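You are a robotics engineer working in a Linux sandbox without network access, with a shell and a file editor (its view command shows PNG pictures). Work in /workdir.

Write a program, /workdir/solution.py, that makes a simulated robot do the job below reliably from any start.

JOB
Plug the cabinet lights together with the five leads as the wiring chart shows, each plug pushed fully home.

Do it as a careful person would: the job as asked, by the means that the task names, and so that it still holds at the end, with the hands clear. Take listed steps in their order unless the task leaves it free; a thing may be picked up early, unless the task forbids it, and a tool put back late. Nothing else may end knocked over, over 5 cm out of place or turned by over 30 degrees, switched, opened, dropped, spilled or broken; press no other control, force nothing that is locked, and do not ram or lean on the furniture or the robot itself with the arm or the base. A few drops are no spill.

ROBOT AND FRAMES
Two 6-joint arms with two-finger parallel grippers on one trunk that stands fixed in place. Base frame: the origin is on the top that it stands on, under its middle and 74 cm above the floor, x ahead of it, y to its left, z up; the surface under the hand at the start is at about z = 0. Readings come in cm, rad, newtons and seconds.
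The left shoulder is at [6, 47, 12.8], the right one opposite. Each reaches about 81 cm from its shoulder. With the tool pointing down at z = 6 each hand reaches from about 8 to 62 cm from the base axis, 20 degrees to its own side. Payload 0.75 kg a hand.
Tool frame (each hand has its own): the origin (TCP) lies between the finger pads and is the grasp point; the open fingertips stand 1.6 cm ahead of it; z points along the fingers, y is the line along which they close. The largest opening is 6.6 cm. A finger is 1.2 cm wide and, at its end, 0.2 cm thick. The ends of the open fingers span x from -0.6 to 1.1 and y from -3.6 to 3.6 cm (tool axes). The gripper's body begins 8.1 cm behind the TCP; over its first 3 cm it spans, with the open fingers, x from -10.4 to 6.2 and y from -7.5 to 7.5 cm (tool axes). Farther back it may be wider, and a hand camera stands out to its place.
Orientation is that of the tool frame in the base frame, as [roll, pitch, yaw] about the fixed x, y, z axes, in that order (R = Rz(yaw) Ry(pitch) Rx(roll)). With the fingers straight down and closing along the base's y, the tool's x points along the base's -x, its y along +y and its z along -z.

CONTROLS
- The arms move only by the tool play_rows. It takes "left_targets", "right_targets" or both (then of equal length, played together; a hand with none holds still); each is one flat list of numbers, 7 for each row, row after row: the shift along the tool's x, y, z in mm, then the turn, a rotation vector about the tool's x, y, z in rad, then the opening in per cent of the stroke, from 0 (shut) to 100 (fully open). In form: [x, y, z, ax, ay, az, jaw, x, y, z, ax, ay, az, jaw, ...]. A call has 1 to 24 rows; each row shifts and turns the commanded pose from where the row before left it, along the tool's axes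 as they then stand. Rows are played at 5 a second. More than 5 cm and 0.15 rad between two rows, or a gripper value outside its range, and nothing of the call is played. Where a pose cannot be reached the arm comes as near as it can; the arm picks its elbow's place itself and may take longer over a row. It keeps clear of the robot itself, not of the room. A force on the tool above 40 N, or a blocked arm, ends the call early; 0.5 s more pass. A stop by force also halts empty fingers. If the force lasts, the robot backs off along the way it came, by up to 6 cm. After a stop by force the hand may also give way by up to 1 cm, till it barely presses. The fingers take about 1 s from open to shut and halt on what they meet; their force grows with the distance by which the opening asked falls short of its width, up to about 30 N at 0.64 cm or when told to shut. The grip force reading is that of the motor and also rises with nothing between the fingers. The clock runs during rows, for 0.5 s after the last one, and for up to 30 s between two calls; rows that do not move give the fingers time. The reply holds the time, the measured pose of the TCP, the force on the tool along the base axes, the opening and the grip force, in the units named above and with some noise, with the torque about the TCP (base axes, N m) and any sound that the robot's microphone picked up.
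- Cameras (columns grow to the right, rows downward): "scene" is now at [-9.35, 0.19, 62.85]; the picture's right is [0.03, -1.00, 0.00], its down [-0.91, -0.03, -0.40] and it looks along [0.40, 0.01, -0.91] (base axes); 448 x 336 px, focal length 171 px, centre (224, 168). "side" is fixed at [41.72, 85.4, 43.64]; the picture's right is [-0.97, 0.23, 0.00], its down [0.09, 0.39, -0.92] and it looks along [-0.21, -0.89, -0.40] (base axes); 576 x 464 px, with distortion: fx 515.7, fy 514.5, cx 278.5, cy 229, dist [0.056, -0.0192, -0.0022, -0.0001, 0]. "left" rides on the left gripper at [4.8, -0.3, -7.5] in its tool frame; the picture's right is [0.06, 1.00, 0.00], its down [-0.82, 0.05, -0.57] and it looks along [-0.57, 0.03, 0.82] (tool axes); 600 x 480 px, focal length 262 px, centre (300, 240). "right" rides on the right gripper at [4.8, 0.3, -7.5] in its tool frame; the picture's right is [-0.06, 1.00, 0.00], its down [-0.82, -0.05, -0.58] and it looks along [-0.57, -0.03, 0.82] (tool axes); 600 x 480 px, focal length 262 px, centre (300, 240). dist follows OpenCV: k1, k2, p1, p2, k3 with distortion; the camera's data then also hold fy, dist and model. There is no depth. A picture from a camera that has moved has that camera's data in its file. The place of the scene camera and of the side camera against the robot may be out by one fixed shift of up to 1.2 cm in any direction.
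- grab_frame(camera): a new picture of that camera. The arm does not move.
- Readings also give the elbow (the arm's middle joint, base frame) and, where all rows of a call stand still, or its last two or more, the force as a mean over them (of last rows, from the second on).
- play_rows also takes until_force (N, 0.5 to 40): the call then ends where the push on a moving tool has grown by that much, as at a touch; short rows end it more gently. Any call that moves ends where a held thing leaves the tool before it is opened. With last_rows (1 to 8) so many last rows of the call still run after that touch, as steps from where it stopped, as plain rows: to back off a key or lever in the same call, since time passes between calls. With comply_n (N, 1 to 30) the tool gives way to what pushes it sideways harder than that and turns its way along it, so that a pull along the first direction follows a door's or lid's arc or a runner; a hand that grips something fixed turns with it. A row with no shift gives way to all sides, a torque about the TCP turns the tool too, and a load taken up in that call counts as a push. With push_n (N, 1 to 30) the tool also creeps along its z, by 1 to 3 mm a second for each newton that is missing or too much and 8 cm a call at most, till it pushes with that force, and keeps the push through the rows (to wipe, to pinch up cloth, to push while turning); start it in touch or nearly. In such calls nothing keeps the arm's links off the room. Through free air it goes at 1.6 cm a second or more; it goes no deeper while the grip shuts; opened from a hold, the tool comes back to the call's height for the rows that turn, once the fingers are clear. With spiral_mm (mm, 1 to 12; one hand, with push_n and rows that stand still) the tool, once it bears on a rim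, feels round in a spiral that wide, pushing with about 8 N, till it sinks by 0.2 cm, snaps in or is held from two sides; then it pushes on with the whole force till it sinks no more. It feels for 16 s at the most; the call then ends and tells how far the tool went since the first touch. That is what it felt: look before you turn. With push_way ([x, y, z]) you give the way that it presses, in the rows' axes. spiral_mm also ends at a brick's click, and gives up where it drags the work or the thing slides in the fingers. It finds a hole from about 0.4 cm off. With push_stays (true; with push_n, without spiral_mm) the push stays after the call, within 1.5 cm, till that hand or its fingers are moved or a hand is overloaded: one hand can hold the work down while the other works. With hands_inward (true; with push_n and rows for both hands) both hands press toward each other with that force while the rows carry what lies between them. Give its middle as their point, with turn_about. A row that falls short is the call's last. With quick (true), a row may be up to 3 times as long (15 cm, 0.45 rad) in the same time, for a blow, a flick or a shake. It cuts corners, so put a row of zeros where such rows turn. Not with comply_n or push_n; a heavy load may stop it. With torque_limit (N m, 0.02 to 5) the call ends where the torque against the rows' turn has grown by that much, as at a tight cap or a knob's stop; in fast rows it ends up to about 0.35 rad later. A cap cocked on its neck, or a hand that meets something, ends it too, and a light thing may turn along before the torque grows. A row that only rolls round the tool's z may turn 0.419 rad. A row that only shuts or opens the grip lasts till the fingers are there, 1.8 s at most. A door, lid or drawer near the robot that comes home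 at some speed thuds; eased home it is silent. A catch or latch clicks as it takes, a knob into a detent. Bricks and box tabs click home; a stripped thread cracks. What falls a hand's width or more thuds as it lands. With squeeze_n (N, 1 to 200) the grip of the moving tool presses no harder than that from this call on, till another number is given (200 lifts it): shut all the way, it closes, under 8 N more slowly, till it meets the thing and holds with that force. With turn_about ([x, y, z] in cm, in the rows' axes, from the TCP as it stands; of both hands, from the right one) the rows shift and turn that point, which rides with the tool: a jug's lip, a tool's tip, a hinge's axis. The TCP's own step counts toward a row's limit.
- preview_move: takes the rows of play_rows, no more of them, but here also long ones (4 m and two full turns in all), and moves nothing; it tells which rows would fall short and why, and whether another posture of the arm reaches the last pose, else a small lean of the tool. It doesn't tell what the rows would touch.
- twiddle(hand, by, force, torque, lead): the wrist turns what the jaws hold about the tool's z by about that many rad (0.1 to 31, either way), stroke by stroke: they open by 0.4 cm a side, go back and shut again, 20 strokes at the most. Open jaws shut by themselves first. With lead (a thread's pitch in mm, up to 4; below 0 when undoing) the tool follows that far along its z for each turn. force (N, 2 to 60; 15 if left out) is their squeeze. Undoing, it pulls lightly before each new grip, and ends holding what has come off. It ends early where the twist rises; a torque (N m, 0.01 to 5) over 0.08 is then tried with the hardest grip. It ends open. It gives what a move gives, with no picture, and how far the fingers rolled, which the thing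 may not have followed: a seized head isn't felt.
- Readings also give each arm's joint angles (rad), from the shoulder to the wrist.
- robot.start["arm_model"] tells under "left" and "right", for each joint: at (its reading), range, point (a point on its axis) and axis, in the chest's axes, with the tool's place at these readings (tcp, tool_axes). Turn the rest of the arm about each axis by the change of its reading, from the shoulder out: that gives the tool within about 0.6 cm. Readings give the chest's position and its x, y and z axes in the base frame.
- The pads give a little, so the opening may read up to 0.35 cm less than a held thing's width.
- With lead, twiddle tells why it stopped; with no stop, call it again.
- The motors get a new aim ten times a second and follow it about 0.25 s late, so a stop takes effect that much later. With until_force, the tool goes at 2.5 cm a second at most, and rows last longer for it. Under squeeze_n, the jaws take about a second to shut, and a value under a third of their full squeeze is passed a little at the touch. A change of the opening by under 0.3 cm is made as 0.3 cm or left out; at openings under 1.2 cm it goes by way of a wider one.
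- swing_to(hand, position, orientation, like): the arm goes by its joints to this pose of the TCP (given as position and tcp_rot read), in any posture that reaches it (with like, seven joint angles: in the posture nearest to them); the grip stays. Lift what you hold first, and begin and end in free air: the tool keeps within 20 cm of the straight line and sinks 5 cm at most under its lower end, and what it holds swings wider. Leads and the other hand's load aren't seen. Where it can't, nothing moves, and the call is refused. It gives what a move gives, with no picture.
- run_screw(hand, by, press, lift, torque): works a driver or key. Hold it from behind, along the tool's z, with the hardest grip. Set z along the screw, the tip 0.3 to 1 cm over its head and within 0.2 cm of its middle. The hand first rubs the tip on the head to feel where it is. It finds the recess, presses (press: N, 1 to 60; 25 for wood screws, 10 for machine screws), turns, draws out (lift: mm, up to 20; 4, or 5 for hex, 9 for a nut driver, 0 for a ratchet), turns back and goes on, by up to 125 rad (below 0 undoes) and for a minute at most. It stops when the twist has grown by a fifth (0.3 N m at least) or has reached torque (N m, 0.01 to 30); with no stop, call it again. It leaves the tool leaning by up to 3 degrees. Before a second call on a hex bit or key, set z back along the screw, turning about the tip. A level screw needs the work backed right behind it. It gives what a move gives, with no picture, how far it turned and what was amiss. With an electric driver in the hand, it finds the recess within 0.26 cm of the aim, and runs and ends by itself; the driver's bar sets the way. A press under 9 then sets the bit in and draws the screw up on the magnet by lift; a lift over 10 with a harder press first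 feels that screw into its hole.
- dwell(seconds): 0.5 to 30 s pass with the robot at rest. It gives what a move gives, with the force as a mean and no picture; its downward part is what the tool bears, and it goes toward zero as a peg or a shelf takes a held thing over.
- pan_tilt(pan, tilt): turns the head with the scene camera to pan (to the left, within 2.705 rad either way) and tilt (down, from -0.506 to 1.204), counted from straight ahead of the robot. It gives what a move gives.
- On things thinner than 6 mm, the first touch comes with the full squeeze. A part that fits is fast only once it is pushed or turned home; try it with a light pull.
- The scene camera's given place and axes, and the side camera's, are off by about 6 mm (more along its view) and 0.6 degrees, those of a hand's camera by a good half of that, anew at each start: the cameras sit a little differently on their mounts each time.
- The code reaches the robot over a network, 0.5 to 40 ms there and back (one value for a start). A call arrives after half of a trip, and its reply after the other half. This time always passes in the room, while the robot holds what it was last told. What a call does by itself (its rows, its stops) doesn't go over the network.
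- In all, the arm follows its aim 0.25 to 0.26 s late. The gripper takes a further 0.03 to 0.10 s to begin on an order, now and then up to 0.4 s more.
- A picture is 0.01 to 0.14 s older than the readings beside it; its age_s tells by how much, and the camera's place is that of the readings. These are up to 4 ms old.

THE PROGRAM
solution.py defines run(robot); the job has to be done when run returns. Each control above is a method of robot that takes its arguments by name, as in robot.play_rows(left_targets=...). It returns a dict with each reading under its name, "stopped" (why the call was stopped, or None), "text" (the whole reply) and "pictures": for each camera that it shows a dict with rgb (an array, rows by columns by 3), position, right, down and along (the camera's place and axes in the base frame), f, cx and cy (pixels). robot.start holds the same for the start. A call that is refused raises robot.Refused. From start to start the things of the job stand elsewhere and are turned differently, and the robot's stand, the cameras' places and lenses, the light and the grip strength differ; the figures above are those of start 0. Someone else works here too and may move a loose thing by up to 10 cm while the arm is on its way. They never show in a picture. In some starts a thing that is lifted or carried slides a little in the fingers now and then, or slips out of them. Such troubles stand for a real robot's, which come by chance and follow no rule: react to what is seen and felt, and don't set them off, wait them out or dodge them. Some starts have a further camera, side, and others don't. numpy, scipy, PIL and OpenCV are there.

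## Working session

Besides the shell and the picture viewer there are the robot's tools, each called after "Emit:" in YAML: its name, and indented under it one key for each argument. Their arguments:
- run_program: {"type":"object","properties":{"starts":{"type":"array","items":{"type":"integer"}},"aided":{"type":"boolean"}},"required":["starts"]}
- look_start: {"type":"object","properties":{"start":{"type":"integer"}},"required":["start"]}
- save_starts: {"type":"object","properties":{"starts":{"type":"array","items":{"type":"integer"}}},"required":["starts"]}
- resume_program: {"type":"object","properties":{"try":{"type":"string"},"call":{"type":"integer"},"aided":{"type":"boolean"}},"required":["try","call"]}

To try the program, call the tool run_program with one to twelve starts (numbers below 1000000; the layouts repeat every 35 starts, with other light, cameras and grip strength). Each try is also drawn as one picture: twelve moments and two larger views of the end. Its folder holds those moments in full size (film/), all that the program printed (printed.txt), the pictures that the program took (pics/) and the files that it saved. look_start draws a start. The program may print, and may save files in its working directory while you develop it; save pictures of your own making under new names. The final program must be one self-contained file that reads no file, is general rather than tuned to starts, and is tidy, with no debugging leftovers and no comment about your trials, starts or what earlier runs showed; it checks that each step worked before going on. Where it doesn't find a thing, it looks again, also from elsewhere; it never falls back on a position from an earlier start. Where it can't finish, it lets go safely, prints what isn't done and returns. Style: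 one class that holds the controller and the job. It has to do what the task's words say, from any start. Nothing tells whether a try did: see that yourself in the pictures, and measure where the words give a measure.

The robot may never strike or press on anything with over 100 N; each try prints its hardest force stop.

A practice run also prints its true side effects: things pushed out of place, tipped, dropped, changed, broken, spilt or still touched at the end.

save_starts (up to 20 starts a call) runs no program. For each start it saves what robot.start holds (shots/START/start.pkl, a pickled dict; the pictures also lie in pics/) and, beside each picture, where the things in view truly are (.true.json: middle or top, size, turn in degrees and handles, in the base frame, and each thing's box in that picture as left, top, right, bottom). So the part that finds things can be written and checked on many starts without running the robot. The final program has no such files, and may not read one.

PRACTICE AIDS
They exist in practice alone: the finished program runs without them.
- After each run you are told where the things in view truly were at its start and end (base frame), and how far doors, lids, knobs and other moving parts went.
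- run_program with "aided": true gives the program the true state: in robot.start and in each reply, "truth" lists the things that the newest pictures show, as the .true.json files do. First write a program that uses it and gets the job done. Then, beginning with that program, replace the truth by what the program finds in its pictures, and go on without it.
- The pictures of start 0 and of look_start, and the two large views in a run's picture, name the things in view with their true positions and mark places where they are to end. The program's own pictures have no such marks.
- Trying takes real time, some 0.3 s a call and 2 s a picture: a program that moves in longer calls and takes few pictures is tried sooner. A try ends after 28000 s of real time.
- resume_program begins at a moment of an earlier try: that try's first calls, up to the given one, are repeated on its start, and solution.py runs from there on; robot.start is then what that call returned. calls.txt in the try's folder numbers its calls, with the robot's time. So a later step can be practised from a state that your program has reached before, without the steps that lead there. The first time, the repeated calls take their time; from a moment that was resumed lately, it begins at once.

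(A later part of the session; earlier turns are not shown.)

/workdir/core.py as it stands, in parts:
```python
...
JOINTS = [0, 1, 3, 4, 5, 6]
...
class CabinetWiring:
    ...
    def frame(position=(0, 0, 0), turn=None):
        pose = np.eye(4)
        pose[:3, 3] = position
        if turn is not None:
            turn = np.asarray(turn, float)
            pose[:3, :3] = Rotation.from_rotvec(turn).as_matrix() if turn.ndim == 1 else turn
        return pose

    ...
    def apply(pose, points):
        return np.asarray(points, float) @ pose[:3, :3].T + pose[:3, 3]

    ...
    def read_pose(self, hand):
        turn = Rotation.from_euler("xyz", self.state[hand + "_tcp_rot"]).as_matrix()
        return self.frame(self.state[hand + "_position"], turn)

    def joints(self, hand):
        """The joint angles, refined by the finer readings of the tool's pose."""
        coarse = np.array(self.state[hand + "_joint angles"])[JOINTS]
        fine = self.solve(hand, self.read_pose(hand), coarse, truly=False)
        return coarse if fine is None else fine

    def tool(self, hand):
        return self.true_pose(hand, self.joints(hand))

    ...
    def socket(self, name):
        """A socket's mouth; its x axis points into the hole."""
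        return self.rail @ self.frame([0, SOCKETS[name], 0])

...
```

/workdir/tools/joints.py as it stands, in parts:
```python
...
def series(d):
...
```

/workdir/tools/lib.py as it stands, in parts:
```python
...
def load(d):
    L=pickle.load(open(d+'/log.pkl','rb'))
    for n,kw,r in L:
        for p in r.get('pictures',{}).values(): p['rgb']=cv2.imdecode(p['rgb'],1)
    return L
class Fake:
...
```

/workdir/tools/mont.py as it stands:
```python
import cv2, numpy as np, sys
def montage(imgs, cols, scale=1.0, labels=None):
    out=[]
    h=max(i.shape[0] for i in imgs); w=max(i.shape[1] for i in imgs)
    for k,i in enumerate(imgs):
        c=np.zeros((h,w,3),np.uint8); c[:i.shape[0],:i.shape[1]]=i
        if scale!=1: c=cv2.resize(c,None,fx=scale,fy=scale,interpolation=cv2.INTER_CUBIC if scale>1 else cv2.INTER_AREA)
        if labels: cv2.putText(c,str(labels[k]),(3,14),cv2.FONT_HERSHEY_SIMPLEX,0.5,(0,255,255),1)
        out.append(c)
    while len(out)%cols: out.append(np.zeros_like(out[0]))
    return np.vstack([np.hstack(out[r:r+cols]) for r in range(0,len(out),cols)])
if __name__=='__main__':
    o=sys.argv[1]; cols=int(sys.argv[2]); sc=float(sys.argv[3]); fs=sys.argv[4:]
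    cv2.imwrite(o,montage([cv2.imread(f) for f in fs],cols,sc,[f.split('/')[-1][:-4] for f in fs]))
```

```bash
cd /workdir && cat > tmp/j2.py <<'E'
from lib import *
from core import *
L=pickle.load(open('runs/013_start1/log.pkl','rb')); s=CabinetWiring(Fake(L)); h='left'
what=None; D={}
for n,kw,r in L[1:]:
    if n=='note': what=kw['what']; D[what]=[]; continue
    s.state=r
    if what: D[what].append(np.r_[r['time'],s.read_pose(h)[:3,3]*10,s.joints(h)*1000,np.array(r[h+'_joint angles'])[JOINTS]*1000,r[h+'_contact_force']])
np.set_printoptions(precision=1,suppress=True,linewidth=200,formatter={'float':lambda x:'%5.1f'%x})
ref=np.array(D['dwell'][0])
for w in ('dwell','dwell3','zero'):
    print(w)
    for x in D[w]: print('%5.1f'%x[0],(x-ref)[1:4],(x-ref)[4:10],(x-ref)[10:16])
print(L[-1][2]['text'])
import matplotlib
E
./py tmp/j2.py 2>&1 | grep -v Trace | head -60
```

```text
dwell
  5.3 [  0.0   0.0   0.0] [  0.0   0.0   0.0   0.0   0.0   0.0] [  0.0   0.0   0.0   0.0   0.0   0.0]
  6.3 [  0.1  -0.1   0.2] [ -0.1   0.3  -1.2   0.0   0.9  -0.1] [  0.0   0.0  -1.0   0.0   0.0   0.0]
  7.3 [  0.1  -0.3   0.2] [ -0.3  -0.3  -0.2   0.9  -1.3  -0.5] [  0.0   2.0  -1.0   0.0   0.0   0.0]
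  8.4 [  0.1  -0.4   0.2] [ -0.2  -0.0  -0.7   0.9  -1.1  -0.4] [  0.0   2.0  -1.0   0.0   0.0   0.0]
  9.4 [  0.1  -0.6   0.3] [ -0.0   0.5  -1.9   0.9  -0.4  -0.2] [  1.0   2.0  -1.0   0.0   0.0   0.0]
 10.4 [  0.0  -0.6   0.2] [  0.2   0.5  -1.4   0.9  -0.8  -0.0] [  1.0   2.0  -3.0   0.0   0.0   0.0]
 11.4 [  0.0  -0.7   0.2] [  0.3   0.8  -2.0   0.9  -0.6   0.1] [  1.0   2.0  -3.0   0.0   0.0   0.0]
 12.5 [  0.0  -0.8   0.2] [  0.4   1.1  -2.5   0.9  -0.4   0.2] [  1.0   2.0  -3.0   0.0   0.0   0.0]
 13.5 [  0.0  -0.9   0.2] [  0.5   1.4  -3.0   0.9  -0.2   0.2] [  1.0   2.0  -3.0   0.0   0.0   0.0]
 14.5 [ -0.1  -1.0   0.2] [  0.7   1.6  -3.2   0.9  -0.1   0.5] [  1.0   2.0  -3.0   0.0   0.0   0.0]
 15.6 [ -0.1  -1.1   0.2] [  0.5   0.6  -1.7   1.8  -2.5   0.0] [  1.0   2.0  -5.0   1.0   0.0   0.0]
 16.6 [ -0.2  -1.2   0.3] [  0.7   0.7  -2.2   1.8  -2.1   0.3] [  1.0   4.0  -5.0   1.0   0.0   0.0]
 17.6 [ -0.2  -1.3   0.3] [  0.8   1.0  -2.7   1.8  -1.9   0.4] [  1.0   4.0  -5.0   1.0   0.0   0.0]
 18.6 [ -0.2  -1.3   0.3] [  0.8   1.0  -2.7   1.8  -1.9   0.4] [  1.0   4.0  -5.0   1.0   0.0   0.0]
dwell3
 22.2 [ -0.2  -1.6   0.2] [  1.1   2.0  -4.0   1.8  -1.6   0.7] [  1.0   4.0  -5.0   1.0   0.0   0.0]
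 25.7 [ -0.5  -1.1   0.2] [  2.0   2.5  -4.8  -0.0   2.3   2.1] [  1.0   4.0  -7.0   0.0   4.0   1.0]
 29.2 [ -0.4  -1.4   0.3] [  2.0   3.5  -6.8  -0.0   3.3   2.2] [  1.0   5.0  -8.0   0.0   4.0   1.0]
 32.8 [ -0.4  -1.6   0.3] [  2.2   4.1  -7.8  -0.0   3.7   2.4] [  3.0   5.0  -8.0   0.0   4.0   1.0]
zero
 33.5 [ -0.4  -1.6   0.3] [  2.2   4.1  -7.8  -0.0   3.7   2.4] [  3.0   5.0  -8.0   0.0   4.0   1.0]
 34.2 [ -0.4  -1.7   0.3] [  2.3   4.5  -8.4  -0.0   3.9   2.5] [  3.0   5.0  -8.0   0.0   4.0   1.0]
 34.9 [ -0.4  -1.7   0.3] [  2.3   4.5  -8.4  -0.0   3.9   2.5] [  3.0   5.0 -10.0   0.0   4.0   1.0]
 35.7 [ -0.4  -1.7   0.3] [  2.3   4.5  -8.4  -0.0   3.9   2.5] [  3.0   5.0 -10.0   0.0   4.0   1.0]
 36.4 [ -0.3  -1.9   0.5] [  2.3   5.1 -10.1  -0.0   5.0   2.5] [  3.0   5.0 -10.0   0.0   4.0   1.0]
 37.1 [ -0.3  -1.9   0.5] [  2.3   5.1 -10.1  -0.0   5.0   2.5] [  3.0   5.0 -10.0   0.0   4.0   1.0]
 37.8 [ -0.3  -1.9   0.5] [  2.3   5.1 -10.1  -0.0   5.0   2.5] [  3.0   7.0 -10.0   0.0   6.0   1.0]
 38.6 [ -0.3  -2.0   0.5] [  2.4   5.4 -10.6  -0.0   5.2   2.6] [  3.0   7.0 -10.0   0.0   6.0   1.0]
 39.3 [ -0.3  -2.0   0.5] [  2.4   5.4 -10.6  -0.0   5.2   2.6] [  3.0   7.0 -10.0   0.0   6.0   1.0]
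 40.0 [ -0.3  -2.0   0.4] [  2.4   5.5 -10.4  -0.0   4.9   2.6] [  3.0   7.0 -10.0   0.0   6.0   1.0]
 40.8 [ -0.3  -2.0   0.4] [  2.4   5.5 -10.4  -0.0   4.9   2.6] [  3.0   7.0 -10.0   0.0   6.0   1.0]
 41.5 [ -0.3  -2.1   0.4] [  2.5   5.8 -10.9  -0.0   5.1   2.7] [  3.0   7.0 -10.0   0.0   6.0   1.0]
 42.2 [ -0.3  -2.1   0.4] [  2.5   5.8 -10.9  -0.0   5.1   2.7] [  3.0   7.0 -10.0   0.0   6.0   1.0]
 42.9 [ -0.3  -2.1   0.4] [  2.5   5.8 -10.9  -0.0   5.1   2.7] [  3.0   7.0 -10.0   0.0   6.0   1.0]
time: 121.4
left_position: [26.89, 4.01, 9.2]
left_tcp_rot: [3.126, -0.007, 3.14]
left_contact_force: [-1.0, 2.6, -2.0]
left_wrist_torque: [-0.09, -0.01, -0.05]
left_width: 1.04
left_grasp_force: 0.0
left_joint angles: [1.119, 0.478, 0.0, 1.347, 0.0, 1.333, 1.117]
left_elbow: [14.28, 29.8, 36.71]
right_position: [33.27, -11.41, 23.6]
right_tcp_rot: [-3.126, -0.014, -3.135]
right_contact_force: [0.0, 0.1, -0.7]
right_wrist_torque: [-0.02, -0.02, 0.0]
right_width: 6.6
right_grasp_force: 0.0
right_joint angles: [0.916, 0.34, 0.0, 1.08, 0.002, 1.742, 0.909]
right_elbow: [15.49, -34.6, 39.09]
left joints allow a turn about the tool's z of: [4.189, -1.92]
chest position: [-0.03, -0.01, 12.81]
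chest axes: [[1.0, 0.0, 0.0], [0.0, 1.0, 0.0], [0.0, 0.0, 1.0]]
head pan, tilt: [0.127, 1.117]
  File "/workdir/tmp/j2.py", line 15, in <module>
    import matplotlib
ModuleNotFoundError: No module named 'matplotlib'
```

```bash
cd /workdir && cat > tmp/j3.py <<'E'
from lib import *
from joints import series
S=series('runs/013_start1')
np.set_printoptions(precision=1,suppress=True,linewidth=200,formatter={'float':lambda x:'%5.1f'%x})
p0=None
for e in S[16:]:
    p=np.array(e['p'])*10
    if p0 is None: p0=p; q0=e['q1']; c0=e['c1']
    print('%3d'%e['call'],p-p0,'c',1000*(e['c1']-c0),'q',1000*(e['q1']-q0))
E
./py tmp/j3.py
```

```text
 36 [  0.0   0.0   0.0] c [  0.0   0.0   0.0   0.0   0.0   0.0] q [  0.0   0.0   0.0   0.0   0.0   0.0]
 37 [  0.0   0.0  -0.2] c [ -1.9   1.5  -2.6   0.1   1.0  -1.9] q [  0.0   0.2   0.4   0.0  -0.6  -0.0]
 38 [ -0.1   0.3  -0.4] c [ -3.8   3.1  -5.1   0.1   2.0  -3.8] q [  0.3   0.5   0.6  -0.9   0.7   0.5]
 39 [  0.0   0.2  -0.3] c [ -5.6   4.6  -7.7   0.1   3.1  -5.7] q [  0.2   0.9  -0.4  -0.9   1.3   0.4]
 40 [  0.1   0.1  -0.3] c [ -7.5   6.2 -10.3   0.2   4.1  -7.5] q [  0.1   1.3  -1.2  -0.9   1.6   0.3]
 41 [  0.3  -0.2  -0.6] c [ -9.4   7.8 -12.9   0.2   5.1  -9.4] q [ -0.0   2.8  -2.6  -0.9   1.6   0.2]
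 42 [  2.0  -0.5   0.2] c [-11.2   9.3 -15.6   0.3   6.2 -11.3] q [ -2.9   5.8 -10.2  -0.9   6.2  -2.7]
 43 [  2.5  -0.9  -0.3] c [-13.1  10.9 -18.2   0.3   7.2 -13.2] q [ -3.5   8.2 -12.5  -0.9   6.1  -3.3]
 44 [  4.0  -0.6  -0.7] c [-14.9  12.5 -20.9   0.4   8.3 -15.0] q [ -6.5   9.9 -14.0  -0.9   5.9  -6.3]
 45 [  4.4  -0.7  -0.1] c [-16.8  14.1 -23.5   0.4   9.4 -16.9] q [ -7.2  10.4 -16.8  -0.9   8.2  -7.0]
 46 [  6.2  -0.7  -0.6] c [-18.6  15.7 -26.2   0.5  10.5 -18.7] q [-10.5  13.7 -20.5  -0.9   8.6  -8.3]
 47 [  6.7  -0.9  -0.2] c [-20.5  17.4 -28.9   0.5  11.5 -20.6] q [-11.2  14.8 -23.7  -0.9  10.7 -11.0]
 48 [  8.8  -0.2  -0.7] c [-22.3  19.0 -31.7   0.6  12.6 -22.4] q [-16.5  17.0 -25.6   0.9  11.3 -14.7]
 49 [  9.4   0.1  -1.3] c [-24.1  20.6 -34.4   0.6  13.7 -24.3] q [-17.7  18.2 -25.6   0.4  11.2 -16.7]
 50 [ 10.9  -0.2  -0.9] c [-26.0  22.3 -37.2   0.7  14.9 -26.1] q [-19.8  19.2 -28.7  -0.4  10.4 -18.7]
 51 [ 11.0  -0.3  -0.8] c [-27.8  23.9 -39.9   0.7  16.0 -28.0] q [-19.9  19.6 -29.7  -0.4  11.0 -18.8]
 52 [ 11.7  -0.4  -0.5] c [-29.6  25.6 -42.7   0.8  17.1 -29.8] q [-21.1  20.9 -32.7  -0.4  12.8 -20.0]
 53 [ 12.6  -0.7  -1.1] c [-31.5  27.3 -45.5   0.8  18.2 -31.6] q [-22.4  23.8 -35.5  -0.4  12.7 -21.3]
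 54 [ 13.1  -1.0  -0.6] c [-33.3  28.9 -48.3   0.9  19.4 -33.5] q [-23.1  25.1 -39.5  -0.4  15.3 -22.0]
 55 [ 14.0  -0.9  -1.1] c [-35.1  30.6 -51.2   0.9  20.5 -35.3] q [-25.5  27.4 -41.5   1.4  16.0 -24.8]
 56 [ 15.6  -1.0  -1.7] c [-36.9  32.3 -54.0   1.0  21.7 -37.1] q [-27.6  30.1 -44.1  -0.4  14.9 -26.5]
 57 [ 16.5  -0.5  -1.6] c [-38.7  34.0 -56.9   1.0  22.8 -38.9] q [-29.7  30.0 -44.2  -0.4  15.1 -28.6]
 58 [ 17.8   0.5  -0.9] c [-40.5  35.8 -59.8   1.1  24.0 -40.8] q [-33.3  30.5 -47.4   0.3  20.7 -32.4]
 59 [ 19.2   0.2  -0.4] c [-42.3  37.5 -62.7   1.1  25.2 -42.6] q [-36.0  32.0 -51.7   1.4  21.5 -35.3]
 60 [ 19.5   0.1  -0.9] c [-40.5  35.8 -59.8   1.1  24.0 -40.8] q [-36.0  34.6 -54.3   0.3  23.5 -35.1]
 61 [ 19.5   0.0  -0.8] c [-38.7  34.0 -56.9   1.0  22.8 -38.9] q [-35.9  34.9 -55.1   0.3  24.0 -35.0]
 62 [ 19.7  -0.3  -0.8] c [-36.9  32.3 -54.0   1.0  21.7 -37.1] q [-35.7  34.1 -53.8  -0.4  20.6 -34.6]
 63 [ 19.9  -0.7  -0.6] c [-35.1  30.6 -51.2   0.9  20.5 -35.3] q [-35.9  34.9 -55.8   0.0  21.0 -35.9]
 64 [ 19.9  -0.8  -0.6] c [-33.3  28.9 -48.4   0.9  19.4 -33.5] q [-35.8  35.3 -56.4   0.0  21.2 -35.8]
 65 [ 19.7  -1.0  -0.7] c [-31.5  27.3 -45.5   0.8  18.2 -31.6] q [-35.2  35.6 -56.7   0.0  21.1 -35.2]
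 66 [ 18.5  -1.1  -2.4] c [-29.6  25.6 -42.7   0.8  17.1 -29.8] q [-33.0  35.2 -50.2   0.0  15.0 -33.0]
 67 [ 18.3  -1.1  -2.5] c [-27.8  23.9 -39.9   0.7  16.0 -28.0] q [-32.6  35.0 -49.4   0.0  14.5 -32.6]
 68 [ 16.8  -0.9  -3.3] c [-26.0  22.3 -37.2   0.7  14.9 -26.1] q [-30.2  35.2 -47.0   0.3  15.6 -30.4]
 69 [ 16.2  -0.7  -4.4] c [-24.1  20.6 -34.4   0.6  13.7 -24.3] q [-28.9  35.7 -44.1  -0.6  14.0 -29.0]
 70 [ 14.4  -0.5  -5.8] c [-22.3  19.0 -31.7   0.6  12.6 -22.4] q [-26.2  35.1 -38.4   0.3  11.5 -26.3]
 71 [ 13.9  -0.7  -5.7] c [-20.5  17.4 -28.9   0.5  11.6 -20.6] q [-25.1  34.9 -38.3   0.3  11.7 -25.2]
 72 [ 13.0  -0.7  -6.7] c [-18.6  15.7 -26.2   0.5  10.5 -18.7] q [-22.9  34.5 -34.3  -1.1   8.5 -21.7]
 73 [ 11.6   0.0  -8.3] c [-16.8  14.1 -23.5   0.4   9.4 -16.9] q [-21.0  34.6 -28.9  -1.1   7.4 -20.8]
 74 [ 10.0  -0.5  -8.5] c [-14.9  12.5 -20.9   0.4   8.3 -15.0] q [-17.6  33.7 -26.8  -1.1   6.2 -17.4]
 75 [  8.9  -0.8  -9.0] c [-13.1  10.9 -18.2   0.3   7.3 -13.2] q [-15.3  33.3 -24.4  -1.1   4.2 -15.1]
 76 [  8.7  -0.8  -8.9] c [-11.2   9.3 -15.6   0.3   6.2 -11.3] q [-15.0  32.9 -24.1  -1.1   4.3 -14.7]
 77 [  7.9  -1.2  -8.3] c [ -9.4   7.8 -12.9   0.2   5.1  -9.4] q [-13.1  32.4 -25.2  -1.1   6.0 -12.9]
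 78 [  7.5  -0.7  -8.0] c [ -7.5   6.2 -10.3   0.2   4.1  -7.5] q [-12.9  29.9 -22.1  -1.0   5.3 -10.7]
 79 [  6.0  -0.7  -8.2] c [ -5.6   4.6  -7.7   0.2   3.1  -5.7] q [-10.1  27.7 -17.8  -1.0   3.2  -9.9]
 80 [  4.9  -1.1  -8.6] c [ -3.8   3.1  -5.1   0.1   2.0  -3.8] q [ -7.7  27.6 -16.2  -1.0   1.7  -5.5]
 81 [  3.5  -1.5  -8.5] c [ -1.9   1.5  -2.6   0.1   1.0  -1.9] q [ -4.8  26.6 -14.8  -0.9   1.4  -4.6]
 82 [  2.5  -0.9  -7.9] c [ -0.0   0.0  -0.0   0.0   0.0  -0.0] q [ -3.5  22.6 -10.3  -0.9   0.8  -3.3]
 83 [  2.1  -1.2  -7.9] c [  1.9  -1.5   2.5  -0.0  -1.0   1.9] q [ -2.4  22.9 -10.8  -0.9   1.0  -2.3]
 84 [  1.7  -0.4  -7.6] c [  1.0  -4.7   7.7  -0.0  -3.1   1.0] q [ -2.4  19.5  -6.2  -0.9  -0.2  -2.2]
 85 [  1.1   0.3  -7.8] c [  0.1  -7.8  12.9  -0.0  -5.1   0.1] q [ -2.0  16.6  -0.6  -0.9  -2.8  -1.8]
 86 [  0.2   1.8  -7.8] c [ -0.9 -10.9  18.1   0.0  -7.1  -0.9] q [ -1.7  10.5   9.5  -0.9  -6.8  -1.5]
 87 [  0.2   2.2  -8.7] c [ -1.8 -14.1  23.2   0.0  -9.2  -1.8] q [ -2.0  10.1  13.3  -0.9 -10.2  -1.8]
 88 [ -0.5   3.3  -8.5] c [ -2.7 -17.2  28.3   0.1 -11.2  -2.7] q [ -2.1   4.2  22.3  -0.0 -15.2  -2.1]
 89 [ -0.7   4.2  -8.3] c [ -3.6 -20.3  33.4   0.1 -13.2  -3.6] q [ -2.5   0.9  27.0  -0.0 -16.6  -2.6]
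 90 [ -1.5   4.8  -8.9] c [ -4.6 -23.4  38.5   0.1 -15.1  -4.6] q [ -1.6  -1.6  33.2   0.0 -20.3  -1.7]
 91 [ -1.7   5.7  -8.9] c [ -5.5 -26.4  43.5   0.1 -17.1  -5.5] q [ -1.7  -3.4  36.3  -0.9 -19.7  -1.5]
 92 [ -1.9   6.4  -8.7] c [ -6.5 -29.5  48.6   0.2 -19.1  -6.5] q [ -2.0  -6.1  39.9  -0.9 -20.7  -1.8]
 93 [ -2.6   7.5  -8.5] c [ -7.4 -32.6  53.6   0.2 -21.0  -7.4] q [ -1.7 -10.7  46.8  -0.9 -23.0  -1.5]
 94 [ -2.6   7.6  -8.3] c [ -8.3 -35.6  58.5   0.2 -22.9  -8.4] q [ -1.7 -11.2  46.9  -0.9 -22.6  -1.6]
 95 [ -3.1   8.8  -7.8] c [ -9.3 -38.7  63.5   0.2 -24.8  -9.3] q [ -2.3 -17.2  55.1  -0.0 -26.6  -2.3]
 96 [ -3.4   9.6  -8.0] c [-10.3 -41.7  68.4   0.3 -26.7 -10.3] q [ -2.5 -19.9  60.2  -0.0 -29.0  -2.5]
 97 [ -4.0  10.6  -8.3] c [-11.2 -44.7  73.3   0.3 -28.6 -11.2] q [ -1.9 -22.4  65.3  -0.9 -29.8  -1.7]
 98 [ -3.7  10.9  -8.3] c [-10.3 -41.7  68.4   0.3 -26.7 -10.3] q [ -2.7 -22.8  66.0  -0.9 -30.0  -2.6]
 99 [ -3.6  11.4  -8.0] c [ -9.3 -38.7  63.5   0.2 -24.8  -9.3] q [ -3.4 -24.5  67.7  -0.9 -30.0  -3.2]
100 [ -3.7  11.6  -7.9] c [ -8.3 -35.6  58.5   0.2 -22.9  -8.4] q [ -3.2 -24.7  67.7  -1.4 -29.0  -2.9]
101 [ -3.8  11.8  -7.7] c [ -7.4 -32.6  53.6   0.2 -21.0  -7.4] q [ -3.6 -23.8  65.6  -0.4 -25.1  -3.7]
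102 [ -3.4  10.7  -6.3] c [ -6.5 -29.5  48.6   0.2 -19.1  -6.5] q [ -3.5 -24.9  62.4  -0.0 -26.2  -3.6]
103 [ -2.5   9.1  -3.6] c [ -5.5 -26.5  43.5   0.1 -17.1  -5.5] q [ -3.1 -23.8  51.4  -1.4 -20.2  -1.8]
104 [ -2.0   8.7  -2.7] c [ -4.6 -23.4  38.5   0.1 -15.1  -4.6] q [ -4.5 -25.1  50.4   0.4 -21.5  -4.8]
105 [ -2.0   8.6  -2.6] c [ -3.6 -20.3  33.4   0.1 -13.2  -3.6] q [ -3.6 -25.5  50.6  -1.4 -22.3  -3.5]
106 [ -0.9   6.5  -1.9] c [ -2.7 -17.2  28.3   0.1 -11.2  -2.7] q [ -3.9 -18.6  37.0  -1.0 -16.4  -3.9]
107 [ -0.7   5.8  -0.7] c [ -1.8 -14.1  23.2   0.0  -9.2  -1.8] q [ -3.6 -17.2  30.6  -1.0 -11.4  -3.6]
108 [ -0.6   4.9  -1.1] c [ -0.9 -11.0  18.1   0.0  -7.1  -0.9] q [ -3.0 -13.9  26.6  -1.0 -10.7  -3.0]
109 [ -0.5   4.4  -1.4] c [  0.1  -7.8  12.9  -0.0  -5.1   0.1] q [ -2.7 -12.0  24.4  -1.0 -10.5  -2.7]
110 [  0.1   3.3  -0.9] c [  1.0  -4.7   7.8  -0.0  -3.1   1.0] q [ -2.6  -7.4  15.3  -1.4  -5.0  -2.5]
111 [  0.1   2.1  -1.4] c [  1.9  -1.5   2.5  -0.0  -1.0   1.9] q [ -1.5  -3.3  10.2  -1.4  -4.0  -1.4]
112 [ -0.1   1.8  -1.8] c [  1.9  -0.7   4.5  -0.1  -3.9   1.9] q [ -0.9  -2.3  10.0  -1.4  -4.8  -0.7]
113 [ -0.2   1.1  -1.8] c [  1.9   0.2   6.5  -0.1  -6.7   1.9] q [ -0.2  -0.9   7.6  -1.0  -4.8  -0.2]
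114 [ -0.2   1.1  -1.8] c [  1.9   1.1   8.5  -0.1  -9.6   1.9] q [ -0.2  -0.9   7.6  -1.0  -4.8  -0.2]
115 [ -0.1   0.4  -1.7] c [  1.9   2.0  10.5  -0.1 -12.5   1.9] q [  0.2  -1.9   8.9  -0.9  -9.7   1.2]
116 [  0.1  -0.1  -2.0] c [  1.9   2.8  12.5  -0.1 -15.3   1.9] q [  0.3  -1.3   9.0  -1.0 -12.6   1.3]
117 [  0.8  -1.2  -2.2] c [  1.9   3.7  14.4  -0.1 -18.2   1.9] q [ -0.2  -0.3   8.1  -0.6 -18.1   0.7]
118 [  0.8  -1.0  -4.0] c [  1.8   4.7  16.3  -0.1 -21.0   1.9] q [  0.0   3.4   8.2  -1.4 -17.8   1.1]
119 [  0.9  -1.4  -4.5] c [  1.8   5.6  18.3  -0.1 -23.8   1.9] q [  0.2   3.7   9.4  -1.5 -21.6   1.3]
120 [  1.0  -1.6  -4.6] c [  1.8   6.5  20.2  -0.1 -26.7   1.9] q [ -0.5   2.0  12.5   0.4 -26.6   0.1]
121 [  0.9  -1.5  -4.8] c [  1.8   7.4  22.1  -0.1 -29.5   1.9] q [ -0.1   3.0  11.6  -0.5 -24.9   0.8]
122 [  1.1  -1.9  -6.6] c [  1.8   8.4  23.9  -0.1 -32.3   1.9] q [ -0.5   4.9  14.7   0.4 -31.6   0.2]
123 [  1.3  -2.3  -7.7] c [  1.8   9.3  25.8  -0.1 -35.1   1.9] q [ -0.1   8.7  12.2  -0.5 -31.1   0.8]
124 [  0.8  -1.7  -9.4] c [  1.8  10.3  27.6  -0.1 -38.0   1.9] q [  0.3   7.6  19.9  -0.6 -37.7   1.2]
125 [  0.8  -1.9  -9.7] c [  1.8  11.3  29.5  -0.1 -40.8   1.9] q [  0.5   8.5  19.4  -0.6 -38.2   1.3]
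126 [  1.1  -2.5 -10.8] c [  1.8  12.3  31.3  -0.1 -43.6   1.9] q [  0.8   9.9  20.8  -1.5 -43.7   2.0]
127 [  1.2  -2.2 -11.8] c [  1.8  13.3  33.1  -0.1 -46.4   1.9] q [  0.4  10.1  24.0  -1.5 -47.0   1.5]
128 [  1.2  -2.1 -12.8] c [  1.8  12.3  31.3  -0.1 -43.6   1.9] q [ -0.1  12.5  23.3  -0.5 -46.2  -0.2]
129 [  0.9  -1.7 -12.9] c [  1.8  11.3  29.5  -0.1 -40.8   1.9] q [ -0.3  12.8  23.3   0.4 -43.7  -0.7]
130 [  0.4  -1.1 -13.2] c [  1.8  10.3  27.7  -0.1 -38.0   1.9] q [  1.0  12.0  25.6  -1.9 -42.9   2.3]
131 [  0.2  -0.7 -13.1] c [  1.8   9.3  25.8  -0.1 -35.1   1.9] q [  1.0  13.4  22.8  -1.8 -37.2   1.4]
132 [ -0.1  -0.2 -13.0] c [  1.8   8.4  23.9  -0.1 -32.3   1.9] q [  0.7  13.2  22.9  -0.9 -34.3   0.9]
133 [ -0.6   0.3 -13.2] c [  1.8   7.4  22.1  -0.1 -29.5   1.9] q [  1.4  11.8  25.9  -1.4 -34.8   1.6]
134 [ -1.0   1.1 -12.8] c [  1.8   6.5  20.2  -0.1 -26.7   1.9] q [  0.9  12.7  23.1   0.0 -26.7   1.8]
135 [ -1.0   1.1 -12.6] c [  1.8   5.6  18.3  -0.1 -23.8   1.9] q [  0.9  12.5  22.8   0.0 -26.1   1.8]
136 [ -1.2   1.5 -12.5] c [  1.8   4.7  16.3  -0.1 -21.0   1.9] q [  1.2  12.1  23.1  -0.9 -24.2   2.4]
137 [ -1.4   1.6 -12.4] c [  1.9   3.7  14.4  -0.1 -18.2   1.9] q [  1.1  13.2  20.9   0.1 -20.5   0.9]
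138 [ -1.4   1.5 -12.2] c [  1.9   2.8  12.5  -0.1 -15.3   1.9] q [  2.0  12.7  21.0  -1.8 -21.0   2.2]
139 [ -1.4   1.6 -10.7] c [  1.9   1.9  10.5  -0.1 -12.5   1.9] q [  1.5  12.9  15.6  -0.8 -13.1   1.5]
140 [ -1.4   1.6 -10.4] c [  1.9   1.1   8.5  -0.1  -9.6   1.9] q [  1.5  12.6  15.0  -0.9 -12.2   0.5]
141 [ -1.4   1.8 -10.3] c [  1.9   0.2   6.6  -0.1  -6.7   1.9] q [  1.9  12.2  15.3  -2.2 -11.7   1.2]
142 [ -1.4   1.7 -10.2] c [  1.9  -0.7   4.6  -0.1  -3.9   1.9] q [  1.8  11.8  15.6  -1.8 -12.5   1.0]
143 [ -1.6   1.9  -8.9] c [  1.9  -1.5   2.5  -0.0  -1.0   1.9] q [  1.8  12.2  10.5  -1.3  -4.2   0.8]
```

```bash
cd /workdir && cat > tmp/p1.py <<'E'
from lib import *
from core import *
for st in (1,5,14):
    L=pickle.load(open('runs/012_start%d/log.pkl'%st,'rb')); s=CabinetWiring(Fake(L))
    end=[kw for n,kw,r in L if n=='note' and kw['tag']=='end'][0]; s.arms=end['arms']; s.rail=end['rail']
    seq=[]; k=0
    for n,kw,r in L:
        if 'left_position' in r: s.state=r
        if n=='note' and kw['tag']=='plan': mv=kw['move']
        if n=='note' and kw['tag']=='aim': mouth=kw['mouth']; held=kw['held']; seq=[]; hole=kw['hole']
        if n=='note' and kw['tag']=='press': seq.append(kw)
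        if n=='grab_frame' and seq:
            P=[t for t in r.get('truth',[]) if 'plug' in t['name']]
            est=(s.tool(mv.hand)@held@s.frame([-.1,0,0]))[:3,3]
            if P and k<26:
                t=min(P,key=lambda t:np.linalg.norm(np.array(t['middle'])-est)) if 'middle' in P[0] else None
                if t is None: print(P[0]); raise SystemExit
                m=s.socket(mv.socket)
                print(st,mv.hand[0],mv.socket[:3],'d',' '.join('%.2f'%q['depth'] for q in seq[:9]),'| off0',seq[0]['off'],'true',s.apply(np.linalg.inv(m),t['middle'])+[2.3,0,0],'true-est',t['middle']-est)
                k+=1
            seq=[]
E
./py tmp/p1.py
```

```text
{'name': 'red plug', 'centre': [15.3, 30.1, 0.6], 'size': [1.2, 1.2, 4.6], 'yaw': -84.0, 'tilt': 90, 'foot_top_z': [0.0, 1.2]}
```

```bash
cd /workdir && sed -i "s/'middle'/'centre'/g; s/and k<26/and k<18/" tmp/p1.py && ./py tmp/p1.py
```

```text
1 r lig d 0.10 0.18 0.27 0.39 0.47 0.55 0.62 0.87 1.02 | off0 [ 0.   -0.03] true [ 0.54 -0.44 -0.09] true-est [-0.47 -0.51  0.01]
1 l spl d -0.20 -0.07 0.01 | off0 [0.24 0.04] true [ 0.04 -0.33  0.01] true-est [ 0.04 -0.49 -0.07]
1 l spl d -0.19 -0.19 -0.19 -0.18 | off0 [-0.22 -0.01] true [-0.16 -0.83  0.01] true-est [ 0.01 -0.54 -0.03]
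1 l spl d -0.02 0.06 0.14 0.30 | off0 [ 0.07 -0.16] true [ 0.14 -0.43  0.11] true-est [ 0.02 -0.56 -0.02]
1 l spl d -0.28 -0.04 -0.04 0.08 | off0 [0.   0.12] true [ 0.24 -0.44  0.11] true-est [ 0.04 -0.54  0.01]
1 l spl d -0.27 -0.26 -0.26 | off0 [-0.01  0.07] true [ 0.04 -0.43 -0.09] true-est [ 0.11 -0.49 -0.04]
1 l spl d -0.04 -0.00 0.14 0.24 | off0 [0.08 0.  ] true [ 0.14 -0.43  0.01] true-est [-0.09 -0.56 -0.11]
1 l spl d -0.29 -0.29 -0.29 -0.28 | off0 [-0.13 -0.  ] true [-0.16 -0.63 -0.29] true-est [-0.12 -0.47 -0.12]
1 l spl d 0.07 0.09 0.10 0.11 | off0 [-0.08  0.07] true [-0.06 -0.53  0.11] true-est [-0.13 -0.47 -0.05]
1 l spl d -0.19 -0.09 0.07 0.09 0.15 | off0 [0.1  0.02] true [ 0.14 -0.43  0.01] true-est [-0.08 -0.52 -0.1 ]
1 l spl d -0.27 -0.07 -0.04 0.04 | off0 [0.01 0.2 ] true [ 0.24 -0.44  0.01] true-est [-0.02 -0.52 -0.07]
1 l spl d -0.08 0.04 0.19 0.19 0.27 | off0 [ 0.09 -0.03] true [ 0.24 -0.44 -0.09] true-est [-0.02 -0.55 -0.21]
1 l spl d -0.30 -0.29 -0.29 | off0 [-0.13  0.13] true [-0.16 -0.53 -0.29] true-est [-0.13 -0.47 -0.22]
1 l spl d -0.02 0.09 0.22 0.30 | off0 [ 0.02 -0.  ] true [ 0.24 -0.44 -0.09] true-est [-0.04 -0.54 -0.21]
1 l spl d -0.21 -0.08 -0.03 | off0 [0.03 0.1 ] true [ 0.14 -0.43 -0.29] true-est [-0.1  -0.55 -0.23]
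1 l spl d -0.14 -0.10 -0.04 -0.02 | off0 [0.   0.04] true [ 0.14 -0.43 -0.29] true-est [-0.08 -0.53 -0.21]
1 l dri d -0.18 -0.12 -0.04 0.09 | off0 [0.03 0.05] true [ 0.6  -0.44 -0.09] true-est [ 0.52 -0.58 -0.12]
1 l dri d -0.19 -0.08 0.04 | off0 [ 0.04 -0.06] true [ 0.6  -0.44 -0.19] true-est [ 0.48 -0.58 -0.07]
5 r lig d -0.14 0.02 0.09 0.22 0.32 | off0 [ 0.03 -0.04] true [ 0.44  0.31 -0.07] true-est [ 0.12  0.31 -0.03]
5 r lig d -0.38 -0.38 -0.38 | off0 [ 0.01 -0.06] true [ 0.04  0.31 -0.47] true-est [ 0.09  0.29 -0.03]
5 r lig d -0.03 0.07 0.20 0.32 | off0 [-0.07 -0.01] true [ 0.34  0.31 -0.07] true-est [ 0.08  0.29 -0.01]
5 r lig d -0.19 -0.07 0.06 | off0 [0.   0.21] true [ 0.44  0.31 -0.07] true-est [0.12 0.3  0.03]
5 r lig d -0.36 -0.36 -0.36 | off0 [ 0.   -0.03] true [ 0.04  0.31 -0.47] true-est [ 0.08  0.34 -0.04]
5 l dri d -0.14 -0.10 0.04 0.09 | off0 [0.   0.01] true [ 0.03  0.31 -0.07] true-est [-0.05  0.3  -0.12]
5 l dri d -0.24 -0.07 0.01 0.06 | off0 [0.04 0.02] true [ 0.13  0.31 -0.07] true-est [-0.01  0.32 -0.01]
5 l dri d -0.23 -0.10 -0.03 | off0 [0.01 0.01] true [ 0.03  0.31 -0.17] true-est [-0.09  0.3  -0.09]
5 l dri d -0.21 -0.09 -0.01 | off0 [ 0.02 -0.  ] true [ 0.03  0.31 -0.17] true-est [-0.08  0.32 -0.07]
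5 l dri d -0.24 -0.12 -0.04 | off0 [ 0.03 -0.01] true [ 0.03  0.31 -0.17] true-est [-0.04  0.3  -0.08]
5 r spl d 0.03 0.08 0.19 0.35 | off0 [0.04 0.02] true [0.17 0.31 0.03] true-est [-0.17  0.3  -0.07]
5 r spl d -0.40 -0.40 -0.41 | off0 [0.08 0.1 ] true [-0.23  0.41 -0.57] true-est [-0.16  0.3  -0.14]
5 r spl d -0.09 0.06 0.16 0.37 0.37 0.43 0.48 0.91 0.91 | off0 [-0.19 -0.24] true [0.77 0.31 0.03] true-est [-0.07  0.34 -0.06]
5 l sen d -0.11 -0.11 0.05 0.06 0.12 | off0 [-0.02  0.01] true [-0.08  0.31 -0.07] true-est [-0.19  0.32 -0.14]
5 l sen d -0.21 -0.05 -0.01 0.04 | off0 [-0.05  0.08] true [ 0.03  0.21 -0.07] true-est [-0.13  0.27 -0.11]
5 l sen d -0.22 -0.22 -0.15 -0.03 | off0 [-0.01  0.12] true [-0.08  0.31 -0.17] true-est [-0.2   0.38 -0.18]
5 l sen d -0.23 -0.02 0.01 0.04 | off0 [-0.06 -0.01] true [ 0.02  0.31 -0.17] true-est [-0.13  0.35 -0.12]
5 l sen d -0.27 -0.15 -0.05 | off0 [-0.02  0.07] true [-0.08  0.31 -0.17] true-est [-0.18  0.34 -0.13]
14 l dri d -0.21 -0.05 0.06 0.06 0.05 | off0 [ 0.17 -0.19] true [-0.67  0.41 -0.12] true-est [-0.72  0.28  0.08]
14 l dri d -0.09 0.06 0.11 0.25 0.30 | off0 [-0.14 -0.  ] true [-0.37  0.21  0.08] true-est [-0.72  0.27  0.06]
14 l dri d -0.30 -0.30 -0.30 | off0 [-0.11 -0.21] true [-0.67  0.11 -0.42] true-est [-0.72  0.25  0.12]
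14 l dri d 0.07 0.14 0.21 0.33 | off0 [-0.01  0.01] true [-0.37  0.21  0.08] true-est [-0.74  0.25  0.08]
14 l dri d -0.34 -0.34 -0.34 | off0 [ 0.04 -0.17] true [-0.67  0.31 -0.52] true-est [-0.71  0.29  0.  ]
14 l dri d 0.01 0.12 0.22 0.27 | off0 [-0.01  0.01] true [-0.37  0.21  0.08] true-est [-0.64  0.23  0.05]
14 l dri d -0.29 -0.30 -0.30 | off0 [-0.13  0.05] true [-0.57  0.11 -0.12] true-est [-0.54  0.24  0.08]
14 l dri d -0.14 0.07 0.14 0.23 0.27 | off0 [-0.03  0.11] true [-0.37  0.21  0.18] true-est [-0.62  0.26  0.06]
14 l dri d -0.16 -0.02 0.01 | off0 [-0.    0.19] true [-0.37  0.21 -0.02] true-est [-0.63  0.23  0.02]
14 l dri d -0.20 -0.05 -0.00 -0.01 | off0 [-0.03 -0.07] true [-0.37  0.21 -0.22] true-est [-0.62  0.23  0.07]
14 l spl d -0.01 0.11 0.25 0.36 0.45 0.51 0.94 0.94 | off0 [0.07 0.02] true [0.48 0.22 0.08] true-est [-0.46  0.36  0.1 ]
14 r lig d 0.04 0.05 0.15 | off0 [-0.15 -0.24] true [-0.3   0.11 -0.02] true-est [-0.45  0.19  0.08]
14 r lig d -0.09 -0.08 0.14 0.14 0.32 | off0 [0.06 0.07] true [-0.    0.21 -0.02] true-est [-0.47  0.22  0.04]
14 r lig d -0.42 -0.42 -0.42 | off0 [0.09 0.13] true [-0.4   0.21 -0.32] true-est [-0.45  0.19 -0.  ]
14 r lig d -0.04 0.09 0.24 0.26 0.39 0.44 0.52 0.92 0.92 | off0 [ 0.   -0.01] true [ 0.5   0.21 -0.02] true-est [-0.47  0.21  0.03]
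14 l spl d -0.23 0.10 0.13 0.21 0.26 | off0 [ 0.1  -0.19] true [-0.19  0.21 -0.02] true-est [-0.45  0.27  0.17]
14 l spl d -0.18 -0.13 -0.12 -0.12 | off0 [ 0.02 -0.11] true [-0.39  0.11 -0.22] true-est [-0.53  0.23  0.12]
14 l spl d -0.09 -0.01 0.07 0.15 | off0 [-0.   -0.17] true [-0.19  0.21 -0.22] true-est [-0.48  0.28  0.11]
```

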